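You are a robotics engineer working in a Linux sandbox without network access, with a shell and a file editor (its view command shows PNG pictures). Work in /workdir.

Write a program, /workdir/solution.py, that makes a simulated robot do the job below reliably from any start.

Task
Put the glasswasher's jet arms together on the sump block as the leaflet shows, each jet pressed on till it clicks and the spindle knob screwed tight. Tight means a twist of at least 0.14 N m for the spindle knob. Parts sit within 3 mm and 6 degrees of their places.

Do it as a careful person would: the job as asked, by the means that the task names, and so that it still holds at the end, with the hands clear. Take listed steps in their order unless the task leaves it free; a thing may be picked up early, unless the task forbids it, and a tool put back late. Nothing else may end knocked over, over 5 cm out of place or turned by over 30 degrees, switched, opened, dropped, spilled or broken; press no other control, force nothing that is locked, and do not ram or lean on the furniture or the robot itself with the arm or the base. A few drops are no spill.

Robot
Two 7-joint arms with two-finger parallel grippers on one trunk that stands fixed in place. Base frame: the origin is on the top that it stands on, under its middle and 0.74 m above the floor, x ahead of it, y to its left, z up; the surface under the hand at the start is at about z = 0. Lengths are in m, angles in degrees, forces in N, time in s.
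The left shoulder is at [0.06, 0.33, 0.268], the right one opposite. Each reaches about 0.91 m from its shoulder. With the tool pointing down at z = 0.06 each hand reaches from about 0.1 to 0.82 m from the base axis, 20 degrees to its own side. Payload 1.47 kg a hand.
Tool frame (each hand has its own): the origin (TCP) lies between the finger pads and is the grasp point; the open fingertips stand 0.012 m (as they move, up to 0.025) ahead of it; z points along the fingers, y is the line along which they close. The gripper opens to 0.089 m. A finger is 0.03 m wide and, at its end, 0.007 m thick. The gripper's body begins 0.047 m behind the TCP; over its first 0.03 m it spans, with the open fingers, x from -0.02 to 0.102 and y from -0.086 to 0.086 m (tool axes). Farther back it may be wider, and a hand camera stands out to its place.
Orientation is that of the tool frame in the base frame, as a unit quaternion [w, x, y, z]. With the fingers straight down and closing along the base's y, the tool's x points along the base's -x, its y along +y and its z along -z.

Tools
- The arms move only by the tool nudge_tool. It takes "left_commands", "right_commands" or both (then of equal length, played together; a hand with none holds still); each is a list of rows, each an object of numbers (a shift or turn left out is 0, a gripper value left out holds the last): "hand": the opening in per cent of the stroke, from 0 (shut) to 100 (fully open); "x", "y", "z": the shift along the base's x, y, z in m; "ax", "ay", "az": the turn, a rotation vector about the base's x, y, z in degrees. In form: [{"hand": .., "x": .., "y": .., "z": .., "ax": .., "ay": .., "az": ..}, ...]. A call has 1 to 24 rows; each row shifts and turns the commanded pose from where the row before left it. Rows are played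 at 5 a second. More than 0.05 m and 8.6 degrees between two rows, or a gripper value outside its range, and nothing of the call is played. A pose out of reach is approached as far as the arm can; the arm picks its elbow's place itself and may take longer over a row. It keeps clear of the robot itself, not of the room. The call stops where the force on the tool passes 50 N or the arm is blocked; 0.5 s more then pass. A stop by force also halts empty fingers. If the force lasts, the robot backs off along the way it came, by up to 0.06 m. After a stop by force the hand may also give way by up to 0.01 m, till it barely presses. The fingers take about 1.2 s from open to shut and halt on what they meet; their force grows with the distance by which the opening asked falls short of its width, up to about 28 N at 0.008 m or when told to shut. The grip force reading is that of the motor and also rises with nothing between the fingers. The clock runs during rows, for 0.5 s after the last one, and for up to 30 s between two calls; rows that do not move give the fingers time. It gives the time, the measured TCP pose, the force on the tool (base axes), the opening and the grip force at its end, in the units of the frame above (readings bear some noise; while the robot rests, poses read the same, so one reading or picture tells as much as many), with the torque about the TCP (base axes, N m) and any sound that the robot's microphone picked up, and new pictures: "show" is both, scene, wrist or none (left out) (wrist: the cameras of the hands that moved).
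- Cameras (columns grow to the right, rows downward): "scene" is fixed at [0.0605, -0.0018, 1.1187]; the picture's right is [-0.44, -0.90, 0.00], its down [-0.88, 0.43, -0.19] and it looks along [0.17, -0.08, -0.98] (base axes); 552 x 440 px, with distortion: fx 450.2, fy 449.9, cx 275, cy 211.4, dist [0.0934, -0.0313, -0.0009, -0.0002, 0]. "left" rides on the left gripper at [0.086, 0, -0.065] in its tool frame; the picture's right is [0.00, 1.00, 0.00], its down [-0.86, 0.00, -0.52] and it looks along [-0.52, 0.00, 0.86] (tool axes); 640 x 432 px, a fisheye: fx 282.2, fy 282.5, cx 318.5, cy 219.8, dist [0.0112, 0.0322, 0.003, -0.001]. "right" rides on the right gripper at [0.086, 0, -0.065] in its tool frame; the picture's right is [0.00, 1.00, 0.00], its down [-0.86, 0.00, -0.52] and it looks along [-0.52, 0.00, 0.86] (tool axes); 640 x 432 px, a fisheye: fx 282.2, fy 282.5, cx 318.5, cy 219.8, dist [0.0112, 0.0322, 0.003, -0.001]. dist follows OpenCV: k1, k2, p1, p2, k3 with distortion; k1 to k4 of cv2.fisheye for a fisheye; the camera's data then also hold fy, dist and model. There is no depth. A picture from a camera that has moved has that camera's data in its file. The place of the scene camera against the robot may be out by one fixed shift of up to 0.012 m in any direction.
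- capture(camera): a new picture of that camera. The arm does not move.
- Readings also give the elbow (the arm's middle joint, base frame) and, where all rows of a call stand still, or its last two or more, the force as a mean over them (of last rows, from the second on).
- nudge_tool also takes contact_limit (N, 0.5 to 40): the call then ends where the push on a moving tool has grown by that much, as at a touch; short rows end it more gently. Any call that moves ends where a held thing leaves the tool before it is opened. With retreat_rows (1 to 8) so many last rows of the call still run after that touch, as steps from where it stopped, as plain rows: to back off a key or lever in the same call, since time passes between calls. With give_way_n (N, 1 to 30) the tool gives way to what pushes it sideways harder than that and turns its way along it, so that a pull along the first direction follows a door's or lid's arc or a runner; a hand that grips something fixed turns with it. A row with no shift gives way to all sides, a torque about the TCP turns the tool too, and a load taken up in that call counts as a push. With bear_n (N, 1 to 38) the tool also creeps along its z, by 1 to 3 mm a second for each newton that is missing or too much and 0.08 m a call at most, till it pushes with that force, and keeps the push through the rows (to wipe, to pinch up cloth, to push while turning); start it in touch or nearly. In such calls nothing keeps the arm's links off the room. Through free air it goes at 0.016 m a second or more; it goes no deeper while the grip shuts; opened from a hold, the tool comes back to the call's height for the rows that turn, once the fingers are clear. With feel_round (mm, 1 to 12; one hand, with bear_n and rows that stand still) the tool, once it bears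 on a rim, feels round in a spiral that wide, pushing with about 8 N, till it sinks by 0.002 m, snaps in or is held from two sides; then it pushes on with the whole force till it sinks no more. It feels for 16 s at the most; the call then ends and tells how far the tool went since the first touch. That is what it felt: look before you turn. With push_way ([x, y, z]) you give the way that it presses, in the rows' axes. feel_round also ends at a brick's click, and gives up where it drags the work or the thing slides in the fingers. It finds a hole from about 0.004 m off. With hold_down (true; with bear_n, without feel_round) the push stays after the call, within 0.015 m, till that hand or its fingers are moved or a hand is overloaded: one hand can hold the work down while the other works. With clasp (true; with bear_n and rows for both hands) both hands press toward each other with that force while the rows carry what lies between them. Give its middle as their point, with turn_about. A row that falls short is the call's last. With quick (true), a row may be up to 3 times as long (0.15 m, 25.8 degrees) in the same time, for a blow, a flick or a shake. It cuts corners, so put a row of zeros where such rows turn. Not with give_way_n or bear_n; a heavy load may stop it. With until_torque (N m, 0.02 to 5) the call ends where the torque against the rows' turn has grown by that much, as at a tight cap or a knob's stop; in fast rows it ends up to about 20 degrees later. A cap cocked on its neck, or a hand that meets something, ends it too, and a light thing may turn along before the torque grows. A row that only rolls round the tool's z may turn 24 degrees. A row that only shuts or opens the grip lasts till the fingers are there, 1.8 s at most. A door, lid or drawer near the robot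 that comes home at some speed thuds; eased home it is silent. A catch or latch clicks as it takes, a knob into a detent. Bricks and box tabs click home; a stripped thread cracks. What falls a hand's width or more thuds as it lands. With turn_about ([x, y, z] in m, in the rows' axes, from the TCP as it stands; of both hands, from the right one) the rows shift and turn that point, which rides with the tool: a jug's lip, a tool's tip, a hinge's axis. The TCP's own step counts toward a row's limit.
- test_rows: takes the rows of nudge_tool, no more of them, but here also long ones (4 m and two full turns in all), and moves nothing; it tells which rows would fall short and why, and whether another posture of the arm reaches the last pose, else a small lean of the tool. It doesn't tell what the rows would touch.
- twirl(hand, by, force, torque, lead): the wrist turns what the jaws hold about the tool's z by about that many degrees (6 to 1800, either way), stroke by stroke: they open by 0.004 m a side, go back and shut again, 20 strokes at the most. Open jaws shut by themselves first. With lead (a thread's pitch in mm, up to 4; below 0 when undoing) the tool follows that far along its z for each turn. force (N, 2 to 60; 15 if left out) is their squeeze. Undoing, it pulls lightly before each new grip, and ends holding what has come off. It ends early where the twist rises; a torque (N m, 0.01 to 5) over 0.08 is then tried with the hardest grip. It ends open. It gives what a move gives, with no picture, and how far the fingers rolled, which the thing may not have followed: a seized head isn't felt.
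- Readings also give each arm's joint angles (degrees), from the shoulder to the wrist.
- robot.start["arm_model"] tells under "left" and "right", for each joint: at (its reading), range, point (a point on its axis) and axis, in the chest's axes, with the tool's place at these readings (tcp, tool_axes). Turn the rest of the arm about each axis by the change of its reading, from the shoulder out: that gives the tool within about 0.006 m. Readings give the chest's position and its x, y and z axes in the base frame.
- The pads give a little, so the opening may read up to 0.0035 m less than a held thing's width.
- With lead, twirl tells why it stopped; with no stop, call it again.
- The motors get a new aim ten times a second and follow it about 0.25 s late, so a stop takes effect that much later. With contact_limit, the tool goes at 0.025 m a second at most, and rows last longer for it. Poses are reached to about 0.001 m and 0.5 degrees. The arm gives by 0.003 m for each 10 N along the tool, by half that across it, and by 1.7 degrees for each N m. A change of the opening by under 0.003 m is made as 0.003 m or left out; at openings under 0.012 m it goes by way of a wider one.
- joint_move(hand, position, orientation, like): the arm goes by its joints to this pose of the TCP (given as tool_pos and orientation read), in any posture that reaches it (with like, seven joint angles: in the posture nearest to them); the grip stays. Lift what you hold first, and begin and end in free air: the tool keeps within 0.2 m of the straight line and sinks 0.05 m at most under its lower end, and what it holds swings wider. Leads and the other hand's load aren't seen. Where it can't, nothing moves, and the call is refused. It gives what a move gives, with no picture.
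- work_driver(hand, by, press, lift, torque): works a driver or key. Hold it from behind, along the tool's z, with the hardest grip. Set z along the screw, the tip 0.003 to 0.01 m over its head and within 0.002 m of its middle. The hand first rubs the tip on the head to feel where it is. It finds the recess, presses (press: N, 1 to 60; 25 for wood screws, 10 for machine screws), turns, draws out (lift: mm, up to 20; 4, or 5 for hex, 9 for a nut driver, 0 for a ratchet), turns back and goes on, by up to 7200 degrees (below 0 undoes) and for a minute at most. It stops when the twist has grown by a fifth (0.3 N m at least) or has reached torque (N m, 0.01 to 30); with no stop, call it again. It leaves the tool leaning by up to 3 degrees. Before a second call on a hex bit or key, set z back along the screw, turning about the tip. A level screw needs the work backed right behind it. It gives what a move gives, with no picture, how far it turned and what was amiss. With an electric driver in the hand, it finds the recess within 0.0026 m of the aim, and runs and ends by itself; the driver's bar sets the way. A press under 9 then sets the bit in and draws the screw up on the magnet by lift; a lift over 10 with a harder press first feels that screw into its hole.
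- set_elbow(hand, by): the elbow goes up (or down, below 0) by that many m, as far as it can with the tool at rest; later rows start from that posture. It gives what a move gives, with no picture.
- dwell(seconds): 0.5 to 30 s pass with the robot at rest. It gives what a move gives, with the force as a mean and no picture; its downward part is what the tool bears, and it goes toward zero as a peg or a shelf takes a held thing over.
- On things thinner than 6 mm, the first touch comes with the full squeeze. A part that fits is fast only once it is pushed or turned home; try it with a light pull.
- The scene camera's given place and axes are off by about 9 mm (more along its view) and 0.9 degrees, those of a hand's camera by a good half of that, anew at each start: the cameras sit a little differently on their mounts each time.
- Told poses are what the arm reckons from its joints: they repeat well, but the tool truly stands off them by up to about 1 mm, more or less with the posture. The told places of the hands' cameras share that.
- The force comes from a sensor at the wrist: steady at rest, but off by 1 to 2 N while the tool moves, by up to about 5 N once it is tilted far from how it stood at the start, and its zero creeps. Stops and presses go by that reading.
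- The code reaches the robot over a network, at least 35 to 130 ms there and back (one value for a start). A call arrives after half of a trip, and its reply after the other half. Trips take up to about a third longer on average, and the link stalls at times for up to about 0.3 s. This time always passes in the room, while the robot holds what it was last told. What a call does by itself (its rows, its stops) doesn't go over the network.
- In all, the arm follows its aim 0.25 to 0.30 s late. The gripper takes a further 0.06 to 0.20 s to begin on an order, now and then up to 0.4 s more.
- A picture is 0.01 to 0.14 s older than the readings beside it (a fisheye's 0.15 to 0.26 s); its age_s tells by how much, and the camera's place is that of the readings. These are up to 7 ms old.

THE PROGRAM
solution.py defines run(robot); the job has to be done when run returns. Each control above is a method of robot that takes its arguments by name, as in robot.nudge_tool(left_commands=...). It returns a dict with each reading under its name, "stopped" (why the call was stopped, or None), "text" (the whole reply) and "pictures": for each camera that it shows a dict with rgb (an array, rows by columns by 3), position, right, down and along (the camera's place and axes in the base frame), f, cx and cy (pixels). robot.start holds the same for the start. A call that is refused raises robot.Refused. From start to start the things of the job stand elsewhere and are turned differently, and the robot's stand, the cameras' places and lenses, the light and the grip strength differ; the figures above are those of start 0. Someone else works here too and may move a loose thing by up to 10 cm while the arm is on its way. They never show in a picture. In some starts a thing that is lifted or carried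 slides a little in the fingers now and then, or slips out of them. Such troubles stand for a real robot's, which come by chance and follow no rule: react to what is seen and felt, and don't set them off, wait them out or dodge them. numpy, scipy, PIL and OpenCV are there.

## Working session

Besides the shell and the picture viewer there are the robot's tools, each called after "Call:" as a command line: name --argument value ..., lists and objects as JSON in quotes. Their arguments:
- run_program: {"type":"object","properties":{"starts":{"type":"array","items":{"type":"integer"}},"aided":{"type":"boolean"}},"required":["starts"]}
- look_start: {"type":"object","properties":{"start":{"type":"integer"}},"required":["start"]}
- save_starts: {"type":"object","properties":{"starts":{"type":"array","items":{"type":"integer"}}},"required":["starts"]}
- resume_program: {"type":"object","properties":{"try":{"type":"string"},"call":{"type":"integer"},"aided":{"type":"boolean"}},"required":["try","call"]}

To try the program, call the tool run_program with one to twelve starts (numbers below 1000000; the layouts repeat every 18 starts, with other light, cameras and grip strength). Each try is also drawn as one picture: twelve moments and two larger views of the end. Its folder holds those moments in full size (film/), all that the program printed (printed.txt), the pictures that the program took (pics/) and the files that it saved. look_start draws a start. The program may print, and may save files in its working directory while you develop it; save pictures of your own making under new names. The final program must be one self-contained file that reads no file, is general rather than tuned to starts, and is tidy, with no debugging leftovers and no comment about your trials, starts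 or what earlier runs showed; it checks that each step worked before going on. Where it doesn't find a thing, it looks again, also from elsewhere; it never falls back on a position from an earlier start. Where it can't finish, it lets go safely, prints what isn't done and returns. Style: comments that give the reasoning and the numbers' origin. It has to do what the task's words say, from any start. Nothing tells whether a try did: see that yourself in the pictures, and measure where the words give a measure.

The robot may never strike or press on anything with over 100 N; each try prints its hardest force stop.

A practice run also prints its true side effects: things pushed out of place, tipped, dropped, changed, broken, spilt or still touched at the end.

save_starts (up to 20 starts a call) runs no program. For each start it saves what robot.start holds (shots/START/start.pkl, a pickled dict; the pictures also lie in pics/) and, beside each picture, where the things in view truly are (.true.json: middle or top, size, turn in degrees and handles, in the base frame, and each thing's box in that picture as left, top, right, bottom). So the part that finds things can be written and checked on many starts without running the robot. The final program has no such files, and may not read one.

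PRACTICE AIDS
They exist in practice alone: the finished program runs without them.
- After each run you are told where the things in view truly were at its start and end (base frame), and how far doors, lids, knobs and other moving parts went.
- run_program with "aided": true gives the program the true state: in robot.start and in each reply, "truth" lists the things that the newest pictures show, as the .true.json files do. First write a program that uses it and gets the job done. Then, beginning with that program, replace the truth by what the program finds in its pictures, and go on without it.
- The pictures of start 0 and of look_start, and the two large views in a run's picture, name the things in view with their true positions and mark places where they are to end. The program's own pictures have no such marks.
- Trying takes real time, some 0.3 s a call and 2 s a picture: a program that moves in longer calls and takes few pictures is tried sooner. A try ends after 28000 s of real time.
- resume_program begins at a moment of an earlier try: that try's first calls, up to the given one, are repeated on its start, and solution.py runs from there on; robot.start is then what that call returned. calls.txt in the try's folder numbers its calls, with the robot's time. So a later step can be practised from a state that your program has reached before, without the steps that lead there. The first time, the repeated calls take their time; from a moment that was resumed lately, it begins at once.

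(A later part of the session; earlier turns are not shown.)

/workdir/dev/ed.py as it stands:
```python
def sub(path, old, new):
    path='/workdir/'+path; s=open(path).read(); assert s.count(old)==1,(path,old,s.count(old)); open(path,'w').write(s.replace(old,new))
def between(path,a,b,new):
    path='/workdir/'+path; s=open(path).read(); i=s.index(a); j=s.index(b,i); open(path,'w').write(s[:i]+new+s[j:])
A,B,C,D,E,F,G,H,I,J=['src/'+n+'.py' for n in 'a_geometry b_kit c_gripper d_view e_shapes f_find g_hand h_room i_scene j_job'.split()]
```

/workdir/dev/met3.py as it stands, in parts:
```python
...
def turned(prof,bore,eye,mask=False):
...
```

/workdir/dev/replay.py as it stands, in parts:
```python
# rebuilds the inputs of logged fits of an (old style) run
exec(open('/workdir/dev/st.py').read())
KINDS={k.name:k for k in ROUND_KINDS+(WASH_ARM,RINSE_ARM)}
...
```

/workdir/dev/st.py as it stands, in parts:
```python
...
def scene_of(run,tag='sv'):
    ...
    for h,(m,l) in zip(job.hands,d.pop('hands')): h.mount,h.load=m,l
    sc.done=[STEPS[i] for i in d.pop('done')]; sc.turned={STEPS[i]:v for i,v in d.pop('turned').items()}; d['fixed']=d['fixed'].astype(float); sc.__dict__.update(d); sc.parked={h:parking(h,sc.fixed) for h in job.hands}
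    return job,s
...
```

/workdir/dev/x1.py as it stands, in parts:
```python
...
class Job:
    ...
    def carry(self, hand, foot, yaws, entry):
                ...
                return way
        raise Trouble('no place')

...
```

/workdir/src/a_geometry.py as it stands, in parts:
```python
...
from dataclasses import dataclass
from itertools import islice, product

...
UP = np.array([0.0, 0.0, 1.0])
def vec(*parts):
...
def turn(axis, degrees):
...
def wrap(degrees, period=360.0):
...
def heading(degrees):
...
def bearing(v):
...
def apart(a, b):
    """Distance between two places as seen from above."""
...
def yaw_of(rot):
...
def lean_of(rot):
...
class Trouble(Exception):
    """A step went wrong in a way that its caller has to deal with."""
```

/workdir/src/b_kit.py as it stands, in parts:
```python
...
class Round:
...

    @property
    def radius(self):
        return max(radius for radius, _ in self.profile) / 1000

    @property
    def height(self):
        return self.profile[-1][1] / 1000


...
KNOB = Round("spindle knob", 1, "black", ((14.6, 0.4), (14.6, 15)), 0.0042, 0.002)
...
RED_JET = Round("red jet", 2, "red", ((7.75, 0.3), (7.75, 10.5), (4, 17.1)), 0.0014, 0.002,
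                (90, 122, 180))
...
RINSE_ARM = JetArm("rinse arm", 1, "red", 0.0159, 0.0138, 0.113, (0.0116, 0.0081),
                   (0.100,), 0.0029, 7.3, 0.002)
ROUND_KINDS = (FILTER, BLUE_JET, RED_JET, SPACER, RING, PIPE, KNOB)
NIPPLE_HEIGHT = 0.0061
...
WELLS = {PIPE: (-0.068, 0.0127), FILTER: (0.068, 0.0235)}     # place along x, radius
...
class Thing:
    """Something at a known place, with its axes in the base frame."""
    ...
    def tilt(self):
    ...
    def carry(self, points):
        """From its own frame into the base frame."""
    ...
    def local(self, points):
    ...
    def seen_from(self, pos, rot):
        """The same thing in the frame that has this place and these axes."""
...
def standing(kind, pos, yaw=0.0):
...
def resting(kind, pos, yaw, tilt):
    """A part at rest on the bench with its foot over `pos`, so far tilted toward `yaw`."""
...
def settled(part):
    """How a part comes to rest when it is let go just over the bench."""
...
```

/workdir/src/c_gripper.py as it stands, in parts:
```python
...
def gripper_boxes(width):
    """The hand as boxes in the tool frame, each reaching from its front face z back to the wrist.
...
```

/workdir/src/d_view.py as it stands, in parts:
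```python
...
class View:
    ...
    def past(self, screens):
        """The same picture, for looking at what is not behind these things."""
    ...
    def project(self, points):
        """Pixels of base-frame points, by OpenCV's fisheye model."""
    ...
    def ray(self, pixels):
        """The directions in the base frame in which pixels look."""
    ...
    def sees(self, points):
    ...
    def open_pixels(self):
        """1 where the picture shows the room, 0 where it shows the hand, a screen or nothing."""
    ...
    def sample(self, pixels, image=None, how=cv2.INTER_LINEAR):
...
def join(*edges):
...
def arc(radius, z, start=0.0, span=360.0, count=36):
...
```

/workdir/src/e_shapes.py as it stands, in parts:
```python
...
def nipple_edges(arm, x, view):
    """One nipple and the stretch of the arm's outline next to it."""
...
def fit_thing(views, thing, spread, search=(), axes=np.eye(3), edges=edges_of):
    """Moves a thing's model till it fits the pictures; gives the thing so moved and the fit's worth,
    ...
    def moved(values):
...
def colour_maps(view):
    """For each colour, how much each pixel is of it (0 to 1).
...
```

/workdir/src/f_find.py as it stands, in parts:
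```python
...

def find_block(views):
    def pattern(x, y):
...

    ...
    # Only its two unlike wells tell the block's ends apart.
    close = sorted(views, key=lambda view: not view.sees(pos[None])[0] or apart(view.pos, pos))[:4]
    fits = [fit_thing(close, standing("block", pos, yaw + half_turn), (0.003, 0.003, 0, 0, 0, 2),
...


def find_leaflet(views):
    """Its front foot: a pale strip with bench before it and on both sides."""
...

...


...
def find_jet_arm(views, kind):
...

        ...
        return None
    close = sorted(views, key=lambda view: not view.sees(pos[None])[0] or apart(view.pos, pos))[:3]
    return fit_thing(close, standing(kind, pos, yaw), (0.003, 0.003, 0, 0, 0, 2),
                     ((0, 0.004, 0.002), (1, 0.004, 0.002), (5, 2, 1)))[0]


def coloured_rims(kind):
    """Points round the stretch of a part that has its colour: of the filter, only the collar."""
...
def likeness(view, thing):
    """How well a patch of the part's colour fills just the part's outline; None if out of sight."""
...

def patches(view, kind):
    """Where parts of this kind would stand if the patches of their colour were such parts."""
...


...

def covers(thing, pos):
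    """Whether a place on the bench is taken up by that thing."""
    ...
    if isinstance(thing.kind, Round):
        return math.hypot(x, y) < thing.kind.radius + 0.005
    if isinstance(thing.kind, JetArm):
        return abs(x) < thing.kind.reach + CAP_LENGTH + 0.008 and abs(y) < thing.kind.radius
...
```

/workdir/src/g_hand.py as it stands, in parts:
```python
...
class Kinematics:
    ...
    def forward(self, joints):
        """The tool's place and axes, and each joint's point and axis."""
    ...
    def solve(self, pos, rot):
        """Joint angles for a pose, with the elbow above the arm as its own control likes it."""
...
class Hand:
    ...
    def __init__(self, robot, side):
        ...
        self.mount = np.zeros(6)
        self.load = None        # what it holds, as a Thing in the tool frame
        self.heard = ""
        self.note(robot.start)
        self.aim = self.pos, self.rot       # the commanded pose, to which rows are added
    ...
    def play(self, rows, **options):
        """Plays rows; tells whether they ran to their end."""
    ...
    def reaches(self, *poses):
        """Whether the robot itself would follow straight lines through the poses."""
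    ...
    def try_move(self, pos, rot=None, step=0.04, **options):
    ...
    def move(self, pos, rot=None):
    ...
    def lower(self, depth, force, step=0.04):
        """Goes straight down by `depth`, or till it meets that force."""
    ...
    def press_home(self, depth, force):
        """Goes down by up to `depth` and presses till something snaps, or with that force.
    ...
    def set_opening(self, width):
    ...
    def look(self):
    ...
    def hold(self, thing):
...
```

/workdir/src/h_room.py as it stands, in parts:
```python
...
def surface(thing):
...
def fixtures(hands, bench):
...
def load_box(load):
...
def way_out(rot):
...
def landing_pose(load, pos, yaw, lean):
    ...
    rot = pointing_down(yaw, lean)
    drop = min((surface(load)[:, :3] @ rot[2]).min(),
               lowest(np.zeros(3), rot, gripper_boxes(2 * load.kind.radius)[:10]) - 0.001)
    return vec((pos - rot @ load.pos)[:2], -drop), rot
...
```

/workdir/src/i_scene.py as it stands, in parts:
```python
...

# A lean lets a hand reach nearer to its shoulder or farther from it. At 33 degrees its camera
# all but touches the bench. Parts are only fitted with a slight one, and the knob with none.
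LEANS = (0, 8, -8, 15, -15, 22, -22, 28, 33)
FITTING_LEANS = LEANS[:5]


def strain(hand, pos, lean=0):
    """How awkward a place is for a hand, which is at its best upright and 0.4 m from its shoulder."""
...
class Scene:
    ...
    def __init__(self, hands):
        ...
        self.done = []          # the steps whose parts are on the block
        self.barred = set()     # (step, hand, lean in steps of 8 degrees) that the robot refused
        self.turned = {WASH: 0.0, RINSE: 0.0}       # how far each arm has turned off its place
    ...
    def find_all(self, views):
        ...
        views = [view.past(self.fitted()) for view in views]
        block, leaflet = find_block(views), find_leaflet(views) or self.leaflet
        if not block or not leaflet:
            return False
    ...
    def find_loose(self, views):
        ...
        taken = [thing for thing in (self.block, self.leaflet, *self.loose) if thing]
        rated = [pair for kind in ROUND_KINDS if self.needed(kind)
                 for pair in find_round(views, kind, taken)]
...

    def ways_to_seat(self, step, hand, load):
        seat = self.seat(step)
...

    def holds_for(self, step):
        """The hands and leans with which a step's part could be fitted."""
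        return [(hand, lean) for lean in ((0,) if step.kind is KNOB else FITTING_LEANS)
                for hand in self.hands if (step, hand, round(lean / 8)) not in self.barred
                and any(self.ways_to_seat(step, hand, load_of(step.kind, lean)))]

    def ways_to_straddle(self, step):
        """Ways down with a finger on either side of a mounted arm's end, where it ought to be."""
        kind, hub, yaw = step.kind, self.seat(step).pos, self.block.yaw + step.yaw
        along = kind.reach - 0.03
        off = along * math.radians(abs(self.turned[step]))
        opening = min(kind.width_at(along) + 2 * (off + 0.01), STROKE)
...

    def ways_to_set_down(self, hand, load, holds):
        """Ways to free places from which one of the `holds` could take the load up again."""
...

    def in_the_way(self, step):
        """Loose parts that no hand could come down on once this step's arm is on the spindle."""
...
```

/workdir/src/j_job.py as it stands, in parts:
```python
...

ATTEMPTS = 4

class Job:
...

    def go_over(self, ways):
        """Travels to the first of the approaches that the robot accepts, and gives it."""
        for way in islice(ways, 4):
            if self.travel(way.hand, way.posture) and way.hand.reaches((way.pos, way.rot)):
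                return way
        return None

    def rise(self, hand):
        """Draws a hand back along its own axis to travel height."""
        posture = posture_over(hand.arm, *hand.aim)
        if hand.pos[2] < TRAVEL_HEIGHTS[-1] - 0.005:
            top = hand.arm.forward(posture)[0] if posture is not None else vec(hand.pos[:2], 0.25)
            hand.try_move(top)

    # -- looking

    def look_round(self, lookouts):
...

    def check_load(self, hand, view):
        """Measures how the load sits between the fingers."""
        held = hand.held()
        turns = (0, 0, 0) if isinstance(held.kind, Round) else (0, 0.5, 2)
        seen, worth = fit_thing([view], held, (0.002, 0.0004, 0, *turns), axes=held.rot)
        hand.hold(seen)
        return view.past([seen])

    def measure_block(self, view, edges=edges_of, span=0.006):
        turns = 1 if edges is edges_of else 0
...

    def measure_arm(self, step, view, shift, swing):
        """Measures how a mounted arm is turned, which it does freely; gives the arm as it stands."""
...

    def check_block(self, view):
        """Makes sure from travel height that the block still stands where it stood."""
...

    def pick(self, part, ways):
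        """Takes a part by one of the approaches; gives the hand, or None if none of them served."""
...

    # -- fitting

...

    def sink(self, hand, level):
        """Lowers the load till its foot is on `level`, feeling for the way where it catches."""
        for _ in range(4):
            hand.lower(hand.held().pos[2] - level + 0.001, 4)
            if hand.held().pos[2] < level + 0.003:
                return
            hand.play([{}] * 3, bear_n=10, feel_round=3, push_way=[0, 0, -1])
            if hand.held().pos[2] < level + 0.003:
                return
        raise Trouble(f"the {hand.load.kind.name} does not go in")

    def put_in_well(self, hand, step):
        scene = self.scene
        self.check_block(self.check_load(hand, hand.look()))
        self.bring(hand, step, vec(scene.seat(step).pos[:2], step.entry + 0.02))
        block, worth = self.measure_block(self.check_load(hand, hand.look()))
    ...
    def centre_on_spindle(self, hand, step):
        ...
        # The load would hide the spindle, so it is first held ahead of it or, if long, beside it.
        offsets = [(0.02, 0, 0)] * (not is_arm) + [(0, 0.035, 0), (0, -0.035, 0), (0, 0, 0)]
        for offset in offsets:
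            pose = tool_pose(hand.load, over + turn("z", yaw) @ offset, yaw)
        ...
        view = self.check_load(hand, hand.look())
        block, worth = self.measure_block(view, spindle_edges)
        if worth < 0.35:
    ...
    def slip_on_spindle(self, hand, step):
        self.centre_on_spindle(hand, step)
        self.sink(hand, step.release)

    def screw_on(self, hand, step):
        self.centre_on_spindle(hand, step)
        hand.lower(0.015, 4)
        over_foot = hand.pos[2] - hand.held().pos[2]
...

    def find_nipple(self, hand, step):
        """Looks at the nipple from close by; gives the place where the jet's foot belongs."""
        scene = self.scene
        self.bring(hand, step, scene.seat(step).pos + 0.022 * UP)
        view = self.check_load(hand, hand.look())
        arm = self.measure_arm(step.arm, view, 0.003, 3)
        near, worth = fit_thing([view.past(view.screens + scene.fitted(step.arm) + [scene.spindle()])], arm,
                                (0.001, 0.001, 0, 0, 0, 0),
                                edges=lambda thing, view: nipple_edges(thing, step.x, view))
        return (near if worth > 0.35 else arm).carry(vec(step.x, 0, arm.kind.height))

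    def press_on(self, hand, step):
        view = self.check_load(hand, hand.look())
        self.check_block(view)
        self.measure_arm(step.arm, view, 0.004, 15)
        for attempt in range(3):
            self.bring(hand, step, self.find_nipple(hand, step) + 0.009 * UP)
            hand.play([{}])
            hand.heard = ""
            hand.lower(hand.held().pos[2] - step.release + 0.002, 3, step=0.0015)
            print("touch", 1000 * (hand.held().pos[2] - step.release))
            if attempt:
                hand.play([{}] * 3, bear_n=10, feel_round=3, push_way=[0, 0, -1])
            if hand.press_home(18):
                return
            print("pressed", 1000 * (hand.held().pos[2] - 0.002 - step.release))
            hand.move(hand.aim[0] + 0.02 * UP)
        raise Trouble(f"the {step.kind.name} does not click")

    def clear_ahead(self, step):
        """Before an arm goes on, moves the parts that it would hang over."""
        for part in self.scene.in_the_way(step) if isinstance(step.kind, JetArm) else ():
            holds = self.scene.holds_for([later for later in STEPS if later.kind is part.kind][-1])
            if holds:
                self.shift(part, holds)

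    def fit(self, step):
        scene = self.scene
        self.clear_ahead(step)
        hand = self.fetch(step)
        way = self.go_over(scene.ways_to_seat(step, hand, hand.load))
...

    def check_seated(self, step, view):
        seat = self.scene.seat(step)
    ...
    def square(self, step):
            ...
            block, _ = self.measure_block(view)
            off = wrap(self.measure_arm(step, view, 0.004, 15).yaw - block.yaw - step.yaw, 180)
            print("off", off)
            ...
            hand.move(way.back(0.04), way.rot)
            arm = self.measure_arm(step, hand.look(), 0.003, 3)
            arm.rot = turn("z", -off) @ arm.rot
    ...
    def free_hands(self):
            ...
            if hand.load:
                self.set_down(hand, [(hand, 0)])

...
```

```bash
cd /workdir && python - <<'E'
exec(open('/workdir/dev/ed.py').read())
sub(H,'''    drop = min((surface(load)[:, :3] @ rot[2]).min(),
''','''    drop = min(load.pos @ rot[2], (surface(load)[:, :3] @ rot[2]).min(),
''')
sub(G,'''        self.load = None        # what it holds, as a Thing in the tool frame
''','''        self.load = None        # what it holds, as a Thing in the tool frame
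        self.lean = 0           # the lean with which it took that
''')
# ---- scene
between(I,'# A lean lets a hand reach','def strain','''# A lean lets a hand reach nearer to its shoulder or farther from it. At 33 and -60 degrees its
# body all but touches the bench. Parts are only fitted with a slight one, and the knob with none.
LEANS = (0, 8, -8, 15, -15, 22, -22, 28, 33, -45, -55)
FITTING_LEANS = LEANS[:6]
STEEPEST = -60


''')
sub(I,'''        self.barred = set()''','''        self.clicked = []       # those of them whose jets have clicked
        self.barred = set()''')
sub(I,'''that the robot refused''','''that the robot refused''')
sub(I,'(step, hand, lean in steps of 8 degrees)','(step, hand, lean)')
sub(I,'(step, hand, round(lean / 8)) not in self.barred','(step, hand, lean) not in self.barred')
between(I,'        block, leaflet = find_block(views)','        if not block or not leaflet','''        # Close looks and touch have told the block's place better than these pictures can.
        stays = self.block and fit_block(views, self.block, 0)[1] > 0.3
        block, leaflet = self.block if stays else find_block(views), self.leaflet or find_leaflet(views)
''')
between(I,'        rated = [pair for kind in ROUND_KINDS','    def ways_to_seat','''        for fallen in (False, True):
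            rated = [pair for kind in ROUND_KINDS if kind in self.missing()
                     for pair in find_round(views, kind, kind.tilts if fallen else (0,), taken)]
            # The pipe and the knob are both black, so the best matches of all kinds choose first.
            for _, part in sorted(rated, key=lambda pair: -pair[0]):
                if part.kind in self.missing() and not any(covers(other, part.middle) for other in self.loose):
                    self.loose.append(part)

    def ways_to_pick(self, part, hand, lean, also=(), turns=(180, 0)):
        """For an arm or a fallen part, `turns` are the hand's possible yaws against its own."""
        obstacles = np.vstack([self.obstacles(hand, part), *also])
        any_yaw = isinstance(part.kind, Round) and not part.fallen
        poses = [(*grip_pose(part, yaw, lean), 0)
                 for yaw in (range(0, 360, 10) if any_yaw else np.add(part.yaw, turns))]
        # A part is found to within a millimetre, so a tight spot may be entered with 3 mm a side.
        for gap in (0.006, 0.003):
            yield from approaches(hand, poses, 2 * (part.kind.radius + gap), obstacles)

    # A plan is a part, the ways to pick it, and the lean at which to set it down again, if at all.

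    def plans_to_right(self, part):
        """A fallen part is taken with its top toward the camera and set down with the camera high.

        That turns it by up to 75 degrees, and from there it rocks onto its foot by itself. One that
        has fallen beyond its side is first laid on its side.
        """
        by = part.tilt - 90 if part.tilt > 100 else 90
        # The raised corner of a leaning finger has to stay under the part's axis.
        for lean, hand in product((15, 8) if part.kind.radius > 0.01 else (8, 0), self.hands):
            yield part, self.ways_to_pick(part, hand, lean, turns=(180,)), max(lean - by, STEEPEST)

    def plans_to_shift(self, part):
        for lean in LEANS[:3] if part.fallen else LEANS:
            for hand in sorted(self.hands, key=lambda hand: strain(hand, part.pos)):
                yield part, self.ways_to_pick(part, hand, lean), lean

    def plans_to_fetch(self, step, holds):
        """Taking a part so that it can be fitted comes first, then what would make that possible."""
        parts, seat = self.parts(step.kind), self.seat(step)
        choices = [(part, hand, lean) for part in parts if not part.fallen for hand, lean in holds]
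        choices.sort(key=lambda choice: strain(choice[1], choice[0].pos, choice[2]) + strain(choice[1], seat.pos))
        return chain(((choice[0], self.ways_to_pick(*choice), None) for choice in choices),
                     *(self.plans_to_right(part) for part in parts if part.fallen),
                     *map(self.plans_to_shift, parts))

''')
sub(A,'from itertools import islice, product','from itertools import chain, product')
sub(I,'''    def ways_to_straddle(self, step):''','''    def ways_to_tamp(self, step):
        """Ways down onto a jet's top. Flat fingertips keep it straight, so lean counts the most."""
        hands = sorted(self.hands, key=lambda hand: strain(hand, self.seat(step).pos))
        for lean, hand in product(FITTING_LEANS, hands):
            yield from self.ways_to_seat(step, hand, under_fingertips(step.kind, lean))

    def ways_to_straddle(self, step):''')
between(I,'    def ways_to_set_down','    def in_the_way','''    def ways_to_set_down(self, hand, lean, holds):
        """Ways to free places where the load can be righted or taken with one of the `holds`."""
        load, kind, obstacles = hand.load, hand.load.kind, self.obstacles(hand)
        low = obstacles[obstacles[:, 2] < 0.2]
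        places = np.mgrid[0.12:0.6:0.03, -0.6:0.6:0.03, 0:1].reshape(3, -1).T
        room = np.array([(np.hypot(*(low[:, :2] - place[:2]).T) - low[:, 3]).min() for place in places])
        # The jet arms will sweep 0.14 m round the spindle; a hand needs 5 cm more to come down.
        room = np.minimum(room, np.linalg.norm(places - self.block.pos, axis=1) - 0.15)
        effort = strain(hand, places) + np.min([strain(taker, places, lean) for taker, lean in holds], 0)
        for index in np.argsort(0.2 * effort - np.minimum(room, 0.08))[:60]:
            place = places[index]
            if room[index] < kind.radius + 0.015 or covers(self.leaflet, place):
                continue
            poses = [(*landing_pose(load, place, yaw, lean), 0) for yaw in range(0, 360, 15)]
            for way in approaches(hand, poses, 2 * kind.radius + 0.011, obstacles, 0.006):
                part = settled(Thing(kind, place, way.rot @ load.rot))
                onward = ((ways for _, ways, _ in self.plans_to_right(part)) if part.fallen
                          else (self.ways_to_pick(part, *hold) for hold in holds))
                if clearance(obstacles, way.pos, way.rot, load_box(load)) > 0.02 and any(map(any, onward)):
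                    yield way
                    break

''')
sub(B,'''    @property
    def fallen(self):''','''    @property
    def middle(self):
        return self.carry(self.kind.height / 2 * UP)

    @property
    def fallen(self):''')

# ---- find
between(F,'    close = sorted(views, key=lambda view: not view.sees(pos[None])[0] or apart(view.pos, pos))[:4]','def find_leaflet','''    fits = [fit_block(views, standing("block", pos, yaw + half_turn), 0.006) for half_turn in (0, 180)]
    return max(fits, key=lambda fit: fit[1])[0]


''')
sub(F,'''def find_block(views):''','''def closest(views, pos, count):
    return sorted(views, key=lambda view: not view.sees(pos[None])[0] or apart(view.pos, pos))[:count]


def fit_block(views, block, span):
    search = ((0, span, 0.002), (1, span, 0.002), (5, 3, 1)) if span else ()
    return fit_thing(closest(views, block.pos, 4), block, (0.003, 0.003, 0, 0, 0, 2), search)


def find_block(views):''')
sub(F,'''    close = sorted(views, key=lambda view: not view.sees(pos[None])[0] or apart(view.pos, pos))[:3]
    return fit_thing(close, standing''','''    return fit_thing(closest(views, pos, 3), standing''')
between(F,'def patches(view, kind):','def covers(','''def poses_in(view, kind, tilts):
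    """How parts of this kind would rest if the patches of their colour were such parts."""
    mask = (colour_maps(view)[kind.colour] * view.open_pixels() > 0.5).astype(np.uint8)
    _, _, boxes, middles = cv2.connectedComponentsWithStats(mask)
    poses = [resting(kind, (0, 0), yaw, tilt) for tilt in tilts
             for yaw in (range(0, 360, 20) if tilt % 180 else (0,))]
    for part, (box, pixel) in product(poses, zip(boxes[1:], middles[1:])):
        way, middle = view.ray(pixel), part.carry(coloured_rims(kind)).mean(0)
        if way[2] < -0.3:
            distance = (middle[2] - view.pos[2]) / way[2]
            size = max(box[2:4]) * distance / view.lens["f"]
            if 1.2 * kind.radius < size < 1.5 * math.hypot(2 * kind.radius, kind.height):
                yield Thing(kind, part.pos + (view.pos + distance * way - middle) * (1, 1, 0), part.rot)


def find_round(views, kind, tilts, taken):
    """Parts of this kind on the bench with their scores, the best first, clear of `taken` things."""
    rated = []
    for part in (part for view in views for part in poses_in(view, kind, tilts)):
        if any(covers(other, part.middle) for other in taken):
            continue
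        scores = [score for view in views if apart(view.pos, part.pos) < 1.8 * view.pos[2]
                  and (score := likeness(view, part)) is not None]
        if scores:
            # Other things hide a part from some sides, so the better half of the views decides.
            rated.append((np.mean(sorted(scores)[len(scores) // 2:]), part))
    found = []
    for score, part in sorted(rated, key=lambda pair: -pair[0]):
        if score > 0.4 and all(apart(part.middle, other.middle) > 1.7 * kind.radius for _, other in found):
            found.append((score, part))
    return found


def find_again(view, part):
    """A loose part as a close look shows it, or None if it is not there."""
    turns = 0 if isinstance(part.kind, Round) else 2
    seen, worth = fit_thing([view], part, (0.003, 0.003, 0, 0, 0, turns), ((0, 0.009, 0.001), (1, 0.009, 0.001)))
    return seen if worth > 0.4 else None


def find_crescent(view, arm, x):
    """Shifts an arm along itself till a nipple's side, which is always in shade, is where it shows."""
    radius, foot = arm.kind.nipple_radius, vec(x, 0, arm.kind.height)
    facing = bearing(arm.local(view.pos) - foot)
    side = join(*(arc(radius, z, facing - 50, 100, 7) for z in np.linspace(0.001, 0.0045, 4)))
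    beside = join(arc(radius + 0.0012, 0, facing - 90, 180, 14),
                  arc(radius - 0.0012, NIPPLE_HEIGHT, facing - 70, 140, 10))
    shifts = np.arange(-0.004, 0.0041, 0.00025)[:, None] * vec(1, 0, 0)
    dark, light = (np.log(view.sample(view.project(arm.carry(foot + shifts[:, None] + edges[:, 0])))
                          + 10).mean((1, 2)) for edges in (side, beside))
    best = (light - dark).argmax()
    # The side is about 0.3 darker; a tenth of that may be no more than grain.
    return Thing(arm.kind, arm.carry(shifts[best]), arm.rot) if light[best] - dark[best] > 0.1 else arm


''')
sub(F,'''        return math.hypot(x, y) < thing.kind.radius + 0.005
''','''        return apart(thing.middle, pos) < thing.kind.radius + apart(thing.middle, thing.pos) + 0.005
''')

# ---- job
between(J,'    def go_over','    def rise','''    def go_over(self, ways):
        """Travels to the first of the approaches that the robot accepts, and gives it."""
        refused = []
        for way in ways:
            # What the robot refuses at one pose, it also refuses within 5 cm and 25 degrees of it.
            if any(way.hand is other.hand and apart(way.pos, other.pos) < 0.05
                   and np.trace(way.rot.T @ other.rot) > 2.8 for other in refused):
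                continue
            if self.travel(way.hand, way.posture) and way.hand.reaches((way.pos, way.rot)):
                return way
            refused.append(way)
            if len(refused) == 8:
                break
        return None

''')
between(J,'    def check_load','    def measure_block','''    def check_load(self, hand, view):
        """Measures how the load sits between the fingers; gives the picture of what lies beyond."""
        held, axes = hand.held(), turn("z", yaw_of(hand.rot))
        turns = (0, 0, 0) if isinstance(held.kind, Round) else (0, 0.5, 2)
        seen, worth = fit_thing([view], held, (0.002, 0.0004, 0, *turns), axes=axes)
        hand.hold(seen)
        return view.past([seen])

''')
between(J,'    def measure_arm','    def check_block','''    def measure_arm(self, step, view, swing):
        """Measures how a mounted arm is turned, which it does freely; gives the arm as it stands."""
        scene, seat = self.scene, self.scene.seat(step)
        arm, worth = fit_thing([view.past(view.screens + scene.fitted(step))], seat,
                               (0.001, 0.002, 0, 0, 0, 3), axes=seat.rot,
                               search=((1, 0.003, 0.001), (5, swing, swing / 12)))
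        if worth < 0.3:
            raise Trouble(f"the {step.kind.name} is not where it was")
        scene.turned[step] += wrap(arm.yaw - seat.yaw)
        return arm

''')
between(J,'    def pick(self','    # -- fitting','''    def pick(self, part, way):
        """Takes a part, unless it turns out to rest otherwise than was thought; tells whether it did."""
        hand, kind = way.hand, part.kind
        hand.set_opening(way.opening)
        # With the fingertips 7 cm up nothing on the bench can touch them, even if it has moved.
        hand.move(way.back(0.07 - (0 if part.fallen else kind.grip)), way.rot)
        seen = find_again(hand.look(), part)
        if not seen:
            raise Trouble(f"the {kind.name} is not where it was")
        same = seen.rot[:, 2] @ part.rot[:, 2] > math.cos(math.radians(15))
        part.pos, part.rot = seen.pos, seen.rot
        if not same:
            self.rise(hand)
            return False
        yaw = yaw_of(way.rot)
        if part.fallen or isinstance(kind, JetArm):
            yaw += wrap(part.yaw - yaw, 180)
        if not part.fallen:
            part.rot = turn("z", yaw)       # its own x is taken to run along the camera's view
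        hand.lean = round(lean_of(way.rot))
        way.pos, way.rot = grip_pose(part, yaw, hand.lean)
        hand.move(way.back(surface(part)[:, 2].max() + 0.005 - (0 if part.fallen else kind.grip)), way.rot)
        if not hand.try_move(way.pos, way.rot, contact_limit=5) and hand.pos[2] > way.pos[2] + 0.002:
            raise Trouble(f"the fingers met something beside the {kind.name}")
        hand.set_opening(0)
        self.scene.loose.remove(part)
        hand.hold(part)
        hand.load.pos[1] = 0        # the jaws centre it
        hand.move(way.back(0.05))
        self.check_load(hand, hand.look())
        self.rise(hand)
        return True

    def let_go(self, hand):
        part, hand.load = hand.held(), None
        hand.set_opening(2 * part.kind.radius + 0.011)
        return part

    def set_down(self, hand, lean, holds):
        """Leaves the load on a free place from which one of the `holds` can take it."""
        way = self.go_over(self.scene.ways_to_set_down(hand, lean, holds))
        if not way:
            raise Trouble(f"there is no free place for the {hand.load.kind.name}")
        hand.move(way.back(0.015), way.rot)
        hand.move(way.pos + 0.008 * UP)
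        hand.lower(0.010, 3, step=0.002)
        self.scene.loose.append(settled(self.let_go(hand)))
        self.rise(hand)

    def follow(self, plans, holds):
        """Follows the first plan that the robot accepts; gives the hand if that keeps the part."""
        for part, ways, landing in plans:
            way = self.go_over(ways)
            if way:
                if self.pick(part, way) and landing is not None:
                    self.set_down(way.hand, landing, holds)
                return way.hand if way.hand.load else None
        raise Trouble("no hand can take the part")

    def fetch(self, step):
        """Takes a part for this step in such a way that it can be fitted; gives the hand."""
        holds = self.scene.holds_for(step)
        if not holds or not self.scene.parts(step.kind):
            raise Trouble(f"no {step.kind.name} is to be seen" if holds else "no hand reaches the seat")
        # A part that has landed upside down has to be turned three times.
        for _ in range(8):
            hand = self.follow(self.scene.plans_to_fetch(step, holds), holds)
            if hand:
                return hand
        raise Trouble(f"the {step.kind.name} does not come to stand where a hand can take it")

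''')
between(J,'    def sink(self','    def put_in_well','''    def sink(self, hand, level):
        """Lowers the load till its foot is on `level`, feeling for the way where it catches."""
        start = hand.pos
        for _ in range(4):
            hand.lower(hand.held().pos[2] - level + 0.001, 4)
            if hand.held().pos[2] > level + 0.003:
                hand.play([{}] * 3, bear_n=10, feel_round=3, push_way=[0, 0, -1])
            # The hole is never that far from where it was seen: the load has slipped off instead.
            if apart(hand.pos, start) > 0.006:
                break
            if hand.held().pos[2] < level + 0.003:
                return
        raise Trouble(f"the {hand.load.kind.name} does not go in")

''')
sub(J,'''        offsets = [(0.02, 0, 0)] * (not is_arm) + [(0, 0.035, 0), (0, -0.035, 0), (0, 0, 0)]
''','''        offsets = [(0.02, 0, 0)] * (not is_arm) + [(0.02, 0.035, 0), (0.02, -0.035, 0), (0, 0, 0)]
''')
sub(J,'block, worth = self.measure_block(view, spindle_edges)','block, worth = self.measure_block(view, spindle_edges, 0.004)')
sub(J,'''        self.sink(hand, step.release)

    def screw_on''','''        self.sink(hand, step.release)
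        # The part has half a millimetre of play, so it tells the spindle's place better than a look.
        self.scene.block.pos = hand.held().pos * (1, 1, 0)

    def screw_on''')
between(J,'    def find_nipple','    def check_seated','''    def find_nipple(self, hand, step):
        """Looks at the nipple from close by; gives the place where the jet's foot belongs."""
        scene = self.scene
        # Held over its neighbours and a little ahead, the jet hides nothing of the nipple.
        self.bring(hand, step, scene.seat(step).pos + 0.024 * UP + 0.012 * heading(yaw_of(hand.rot)))
        view = self.check_load(hand, hand.look())
        arm = find_crescent(view, self.measure_arm(step.arm, view, 3), step.x)
        near, worth = fit_thing([view.past(view.screens + scene.fitted(step.arm) + [scene.spindle()])], arm,
                                (0.0005, 0.001, 0, 0, 0, 0), axes=arm.rot,
                                edges=lambda thing, view: nipple_edges(thing, step.x, view))
        return (near if worth > 0.35 else arm).carry(vec(step.x, 0, arm.kind.height))

    def press_on(self, hand, step):
        """Puts a jet over its nipple and presses as hard as the grip bears."""
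        view = self.check_load(hand, hand.look())
        self.check_block(view)
        self.measure_arm(step.arm, view, 15)
        # Across the arm a picture is exact; along it, it may miss by as much as the socket allows.
        for along in (0, 0.0015, -0.0015):
            foot = self.find_nipple(hand, step) + along * self.scene.seat(step).rot[:, 0]
            self.bring(hand, step, foot + 0.020 * UP)
            self.bring(hand, step, foot + 0.009 * UP)
            depth = hand.held().pos[2] - step.release
            # At about 24 N the jet would slide between the pads.
            snapped, sunk = hand.press_home(depth + 0.002, 16)
            if snapped:
                self.scene.clicked.append(step)
            # Over the nipple it ends within 2 mm of its seat; on top of it, 5 mm or more.
            if snapped or abs(depth - sunk) < 0.003:
                return
            hand.move(vec(hand.aim[0][:2], hand.aim[0][2] + sunk + 0.011))
        raise Trouble(f"the {step.kind.name} does not go over its nipple")

    def tamp(self, step):
        """Presses a jet that sits on its nipple home with the shut fingertips."""
        scene = self.scene
        way = self.go_over(scene.ways_to_tamp(step))
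        if not way:
            raise Trouble(f"no hand reaches the {step.kind.name}")
        hand, planned = way.hand, scene.seat(step)
        hand.set_opening(way.opening)
        self.measure_arm(step.arm, hand.look(), 15)
        over = way.pos + (step.level - step.release + 0.008) * UP
        for _ in range(3):
            hand.move(over + 0.02 * UP + scene.seat(step).pos - planned.pos, way.rot)
            jet, worth = fit_thing([hand.look()], scene.seat(step), (0.002, 0.002, 0.001, 0, 0, 0),
                                   ((0, 0.004, 0.001), (1, 0.004, 0.001)))
            if worth < 0.35:
                scene.done.remove(step)
                raise Trouble(f"the {step.kind.name} has come off its nipple")
            hand.set_opening(0)
            hand.move(over + (jet.pos - planned.pos) * (1, 1, 0))
            # Clicks take up to about 30 N, and at 45 N the robot counts its arm as blocked.
            if hand.press_home(step.level - step.release + 0.010, 38)[0]:
                scene.clicked.append(step)
                return self.rise(hand)
            hand.move(hand.aim[0] + 0.025 * UP)
            hand.set_opening(way.opening)
        raise Trouble(f"the {step.kind.name} does not click")

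    def clear_ahead(self, step):
        """Before an arm goes on, moves the parts that it would hang over."""
        for part in self.scene.in_the_way(step) if isinstance(step.kind, JetArm) else ():
            holds = self.scene.holds_for([later for later in STEPS if later.kind is part.kind][-1])
            if holds:
                self.follow(self.scene.plans_to_shift(part), holds)

    def place(self, step):
        scene = self.scene
        self.clear_ahead(step)
        hand = self.fetch(step)
        way = self.go_over(scene.ways_to_seat(step, hand, hand.load))
        if not way:
            scene.barred.add((step, hand, hand.lean))
            raise Trouble(f"the {step.kind.name} cannot be brought to its seat")
        if step.arm:
            self.press_on(hand, step)
        elif step.kind in WELLS:
            self.put_in_well(hand, step)
        elif step.kind is KNOB:
            self.screw_on(hand, step)
        else:
            self.slip_on_spindle(hand, step)
        if hand.load:
            self.let_go(hand)
        scene.done.append(step)
        hand.move(hand.aim[0] + 0.06 * way_out(hand.rot))
        if not step.arm:
            self.check_seated(step, hand.look())
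        self.rise(hand)

    def fit(self, step):
        if step not in self.scene.done:
            self.place(step)
        if step.arm and step not in self.scene.clicked:
            self.tamp(step)

''')
s=open(J).read()
s=s.replace('self.measure_arm(step, view, 0.004, 15)','self.measure_arm(step, view, 15)').replace('self.measure_arm(step, hand.look(), 0.003, 3)','self.measure_arm(step, hand.look(), 3)')
s=s.replace('self.set_down(hand, [(hand, 0)])','self.set_down(hand, hand.lean, [(hand, 0)])').replace('ATTEMPTS = 4','ATTEMPTS = 6')
open(J,'w').write(s)
E
cat > dev/t_dry.py <<'E'
exec(open('/workdir/dev/st.py').read())
# dry run of the planner: the hands are teleported
def teleport(job,out):
    sc=job.scene
    for h in job.hands:
        def swing(j,h=h):
            h.joints=j; h.pos,h.rot=h.arm.forward(j)[:2]; h.aim=h.pos,h.rot; h.n+=1; return True
        h.n=0; h.swing=swing; h.reaches=lambda *a:True
    def pick(part,w):
        h=w.hand; h.width=2*part.kind.radius; yaw=yaw_of(w.rot)
        if not part.fallen: part.rot=turn('z',yaw)
        h.load=part.seen_from(w.pos,w.rot); sc.loose.remove(part)
        h.lean=l=round(lean_of(w.rot)); out.append('%s%s%s%s'%(part.kind.name[:2],h.side[0].upper(),l or '','t' if w.opening-h.width<0.01 else '')); return True
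    def set_down(h,lean,holds):
        w=job.go_over(sc.ways_to_set_down(h,lean,holds))
        if not w: raise Trouble('no place')
        p=settled(Thing(h.load.kind,w.pos+w.rot@h.load.pos,w.rot@h.load.rot)); sc.loose.append(p); h.load=None; out.append('>(%.2f,%.2f,l%d,t%d)'%(*p.pos[:2],lean,p.tilt))
    job.pick,job.set_down=pick,set_down
def dry(run):
    job,s=scene_of(run); sc=job.scene; out=[]; t0=time.time(); teleport(job,out)
    for st in STEPS:
        try:
            job.clear_ahead(st)
            h=job.fetch(st); w=job.go_over(sc.ways_to_seat(st,h,h.load))
            if not w: raise Trouble('noseat')
            if st.arm:
                a=round(abs(wrap(yaw_of(w.rot)-sc.seat(st).yaw,180)))
                if a: out[-1]+='@%d'%a
            top=h.pos[2]
            if top<0.28: out[-1]+='^%.2f'%top
        except Trouble as e: out.append('!!%d:%s'%(STEPS.index(st),e))
        for h in job.hands: h.load=None
        sc.done.append(st)
        if st.arm:
            w=next(sc.ways_to_tamp(st),None); l=round(lean_of(sc.tilt(st).T@w.rot)) if w else 99
            if l: out[-1]+='[T%d]'%l
    print(s%18,' '.join(out),'| swings',[h.n for h in job.hands],'t=%.0f'%(time.time()-t0),flush=True)
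if sys.argv[0].endswith('t_dry.py'):
    for run in sys.argv[1:]: dry(run.split('/')[-1])
E
python - <<'E'
s=open('/workdir/dev/st.py').read()
s=s.replace("sc.__dict__.update(d); sc.parked","sc.__dict__.update(d); f=sc.fixed[sc.fixed[:,3]==0]; sc.fixed=np.vstack([fixtures(job.hands,(f[:,0].max(),f[:,1].min(),f[:,1].max())),surface(sc.leaflet)]); sc.parked")
open('/workdir/dev/st.py','w').write(s)
E
(python dev/t_dry.py runs/013_start3[6-9] runs/013_start4* > /tmp/d1 2>&1 & python dev/t_dry.py runs/014* > /tmp/d2 2>&1; wait); cat /tmp/d1 /tmp/d2
```

```text
0 ovL fiR slR spL15 >(0.15,0.03,l15,t0) reR15 >(0.12,0.12,l15,t0) waL blR blR blR blL blR blR spR reR >(0.42,-0.54,l0,t0) riL reR reR slL spR | swings [25, 49] t=15
1 ovR fiR slR spL8 >(0.36,0.48,l8,t0) reL15 >(0.27,0.06,l15,t0) waL blR blR blR blL8 blR8 blR28 >(0.15,0.15,l28,t0) blR spL reR >(0.18,0.12,l0,t0) riL reR reR slR spR15 >(0.12,0.12,l15,t0) spR | swings [26, 46] t=18
2 ovR fiR15 slR blL >(0.51,0.42,l0,t0) waL blR blR blR blL blR8 blL spR reL >(0.15,0.03,l0,t0) riL reR reR15 slR8 spR | swings [24, 38] t=14
3 ovR fiR8 slR waL blR blR blR blL8 blR8 blL8 spR riL reR reR slR spR | swings [19, 38] t=15
4 ovR fiR slR blL >(0.54,0.24,l0,t0) spL22 >(0.54,0.33,l22,t0) spR15 >(0.12,0.15,l15,t0) waL blR blR blR blL blR blL8 spR8 riL22^0.25 reR reR8 slR spL | swings [27, 43] t=17
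5 ovR fiL8^0.22 slR reL15 >(0.21,0.06,l15,t0) waL blR blR blR blL blR blL spR riL reR reR slR8 spR22 >(0.54,-0.36,l22,t0) spR | swings [27, 39] t=14
6 ovR fiR slR reL28 >(0.33,0.03,l28,t0) waL blR blR blR blR blR blL spR8 riL reR reR slR spR | swings [16, 35] t=12
7 ovL15 fiR slL waL blR blR blR blL blR blR spR reR >(0.12,0.12,l0,t0) riL reR reR slL8 spR | swings [24, 40] t=18
8 ovR fiR slR blL >(0.15,0.00,l0,t0) blL22 >(0.54,0.45,l22,t0) reR >(0.18,0.12,l0,t0) waL blR blR blR blL blR8 blL8 spR33 >(0.15,0.03,l33,t0) spR riL reR reR slR spR | swings [27, 48] t=18
9 ovR fiR8 slL8 reR8 >(0.42,-0.60,l8,t0) waL blR blR blR blL blR blL spR riL reR reR15 slR8 spR | swings [22, 36] t=14
10 ovR fiR15 slL blR15 >(0.54,-0.42,l15,t0) waL blR blL blL8@40[T8] blL blR8@30[T8] blR spR reL8 >(0.27,0.09,l8,t0) riR-22 >(0.54,-0.45,l-22,t0) riR reR reR slR22 spR15 >(0.15,0.12,l15,t0) spR | swings [25, 49] t=13
11 ovR fiR slR blL15 >(0.15,0.03,l15,t0) blL8 >(0.54,0.27,l8,t0) waL blR blR blL^0.25 blL blR8 blR28 >(0.39,-0.51,l28,t0) blR spR28 >(0.54,-0.45,l28,t0) spR riL reR reR slL spR | swings [25, 42] t=15
12 ovR8 fiR slR spL22 >(0.54,0.30,l22,t0) waL blR blR blR blL blR blL spR reL >(0.15,0.00,l0,t0) riL reR reL-8@30 slR spL | swings [37, 41] t=17
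13 ovR fiR slR spR22 >(0.15,0.12,l22,t0) blL28 >(0.42,0.39,l28,t0) reL >(0.42,-0.03,l0,t0) waL^0.25 blR blR blR blR blR blL spR riR reR reR22[T15] slR spR | swings [15, 41] t=18
14 ovR fiR slR waL blR blR blR blL blR8 blL8 spR8 riL28 >(0.15,0.00,l28,t0) riR reR reR slR spR | swings [19, 40] t=13
15 ovR fiL8^0.25 slR blL >(0.54,0.36,l0,t0) spL28 >(0.54,0.45,l28,t0) blL15 >(0.48,0.54,l15,t0) reL15 >(0.36,0.21,l15,t0) waL blR blL blR blL blR blL spL reR >(0.48,-0.45,l0,t0) riR reR reR slR spR | swings [44, 40] t=16
16 ovL fiL15^0.22 slR blL >(0.54,0.21,l0,t0) spR >(0.51,-0.54,l0,t0) waL blR blR blR blL blR blL spR riR22 reR reR15 slL spR | swings [28, 38] t=17
17 ovR fiR22 slR spR22 >(0.21,0.09,l22,t0) waL blR blR blR blR blR8 blR8 spR !!11:no hand can take the part reR reR8[T8] slL spR | swings [9, 38] t=16
```

```bash
cd /workdir && python - <<'E'
exec(open('/workdir/dev/ed.py').read())
between(I,'    def holds_for','    def ways_to_tamp','''    def holds_for(self, step):
        """The hands and leans with which a step's part could be fitted."""
        for leans in ([0],) if step.kind is KNOB else (FITTING_LEANS, LEANS[:7]):
            holds = [(hand, lean) for lean in leans for hand in self.hands
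                     if (step, hand, lean) not in self.barred
                     and any(self.ways_to_seat(step, hand, load_of(step.kind, lean)))]
            if holds:
                break
        return holds

''')
sub(I,'FITTING_LEANS = LEANS[:6]','FITTING_LEANS = LEANS[:5]')
sub(I,'for lean, hand in product(FITTING_LEANS, hands):','for lean, hand in product(LEANS[:7], hands):')
E
python - <<'E'
exec(open('/workdir/dev/t_dry.py').read())
job,s=scene_of('014_start53'); sc=job.scene
p=sc.parts(RINSE_ARM)[0]; print(p.pos,p.yaw,sc.block.pos,[(t.kind.name,t.pos[:2].round(2)) for t in sc.loose if apart(t.pos,p.pos)<0.2], sc.leaflet.pos)
sc.loose=[t for t in sc.loose if t.kind in (RINSE_ARM,RED_JET,KNOB)]
for h in job.hands:
    ob=sc.obstacles(h,p)
    for lean in LEANS:
        for yaw in (p.yaw,p.yaw+180):
            pos,rot=grip_pose(p,yaw,lean); j=h.arm.solve(pos,rot)
            print(h.side,lean,round(yaw),'roll %.0f'%abs(wrap(yaw-bearing(h.arm.shoulder-pos))),'room %.3f'%clearance(ob,pos,rot,gripper_boxes(0.038)),None if j is None else (np.degrees(j).round(),round(arm_clearance(ob,h.arm,j),3),posture_over(h.arm,pos,rot) is not None))
E
```

```text
[0.13710771 0.16997752 0.        ] 33.27283462514248 [ 0.32584883 -0.2667697   0.        ] [('rinse arm', array([0.14, 0.17]))] [ 0.51  -0.288  0.   ]
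left 0 33 roll 82 room 0.038 None
left 0 213 roll 98 room 0.038 None
left 8 33 roll 82 room 0.028 None
left 8 213 roll 97 room 0.037 None
left -8 33 roll 83 room 0.037 None
left -8 213 roll 98 room 0.038 None
left 15 33 roll 82 room 0.012 None
left 15 213 roll 97 room 0.037 None
left -15 33 roll 83 room 0.037 None
left -15 213 roll 98 room 0.012 None
left 22 33 roll 82 room -0.024 None
left 22 213 roll 97 room 0.037 None
left -22 33 roll 83 room 0.037 None
left -22 213 roll 98 room -0.024 None
left 28 33 roll 82 room -0.035 (array([ 83., -20.,   5., 176., -33.,  44., -31.]), np.float64(0.061), True)
left 28 213 roll 97 room 0.037 None
left 33 33 roll 82 room -0.035 (array([ 87., -15.,   6., 173., -35.,  48., -25.]), np.float64(0.051), True)
left 33 213 roll 97 room 0.037 None
left -45 33 roll 85 room 0.037 None
left -45 213 roll 100 room -0.035 None
left -55 33 roll 86 room 0.000 None
left -55 213 roll 101 room -0.035 None
right 0 33 roll 132 room -0.026 (array([  81.,   25.,   -0.,  120.,    0.,   35., -132.]), np.float64(0.015), True)
right 0 213 roll 48 room -0.026 (array([ 81.,  25.,  -0., 120.,   0.,  35.,  48.]), np.float64(0.015), True)
right 8 33 roll 132 room -0.018 (array([  82.,   23.,    0.,  125.,  -13.,   27., -119.]), np.float64(0.014), True)
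right 8 213 roll 48 room -0.027 (array([ 80.,  28.,  -0., 114.,   8.,  44.,  40.]), np.float64(0.013), True)
right -8 33 roll 132 room -0.027 (array([  80.,   28.,   -0.,  114.,    8.,   44., -140.]), np.float64(0.013), True)
right -8 213 roll 48 room -0.018 (array([ 82.,  23.,   0., 125., -13.,  27.,  61.]), np.float64(0.014), True)
right 15 33 roll 132 room -0.004 (array([  83.,   22.,   -0.,  128.,  -30.,   23., -104.]), np.float64(0.013), True)
right 15 213 roll 48 room -0.023 (array([ 78.,  31.,  -0., 108.,  13.,  53.,  35.]), np.float64(0.013), True)
right -15 33 roll 132 room -0.023 (array([  78.,   31.,   -1.,  108.,   13.,   53., -145.]), np.float64(0.013), True)
right -15 213 roll 48 room -0.004 (array([ 83.,  22.,  -0., 128., -30.,  23.,  76.]), np.float64(0.013), True)
right 22 33 roll 132 room -0.024 (array([ 84.,  21.,  -0., 129., -49.,  22., -85.]), np.float64(0.01), True)
right 22 213 roll 48 room -0.023 (array([ 76.,  35.,  -1., 102.,  17.,  61.,  31.]), np.float64(0.015), True)
right -22 33 roll 132 room -0.018 (array([  76.,   35.,   -1.,  102.,   17.,   61., -149.]), np.float64(0.015), True)
right -22 213 roll 48 room -0.024 (array([ 84.,  21.,  -0., 129., -49.,  22.,  95.]), np.float64(0.01), True)
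right 28 33 roll 132 room -0.035 (array([ 84.,  21.,   0., 130., -64.,  24., -70.]), np.float64(0.003), True)
right 28 213 roll 48 room -0.057 (array([74., 39., -1., 96., 20., 69., 29.]), np.float64(0.019), True)
right 33 33 roll 132 room -0.035 (array([ 85.,  21.,   1., 130., -75.,  27., -59.]), np.float64(-0.006), True)
right 33 213 roll 48 room -0.075 (array([73., 42., -1., 91., 21., 75., 28.]), np.float64(0.024), True)
right -45 33 roll 133 room -0.075 (array([  70.,   53.,   -1.,   75.,   25.,   91., -153.]), np.float64(0.045), False)
right -45 213 roll 49 room -0.035 (array([ 89.,  22.,   3., 131., -92.,  38., 141.]), np.float64(-0.041), True)
right -55 33 roll 133 room -0.038 (array([  67.,   65.,   -1.,   58.,   29.,  106., -152.]), np.float64(0.058), False)
right -55 213 roll 49 room -0.035 (array([ 93.,  25.,   5., 132., -99.,  50., 152.]), np.float64(-0.073), True)
```

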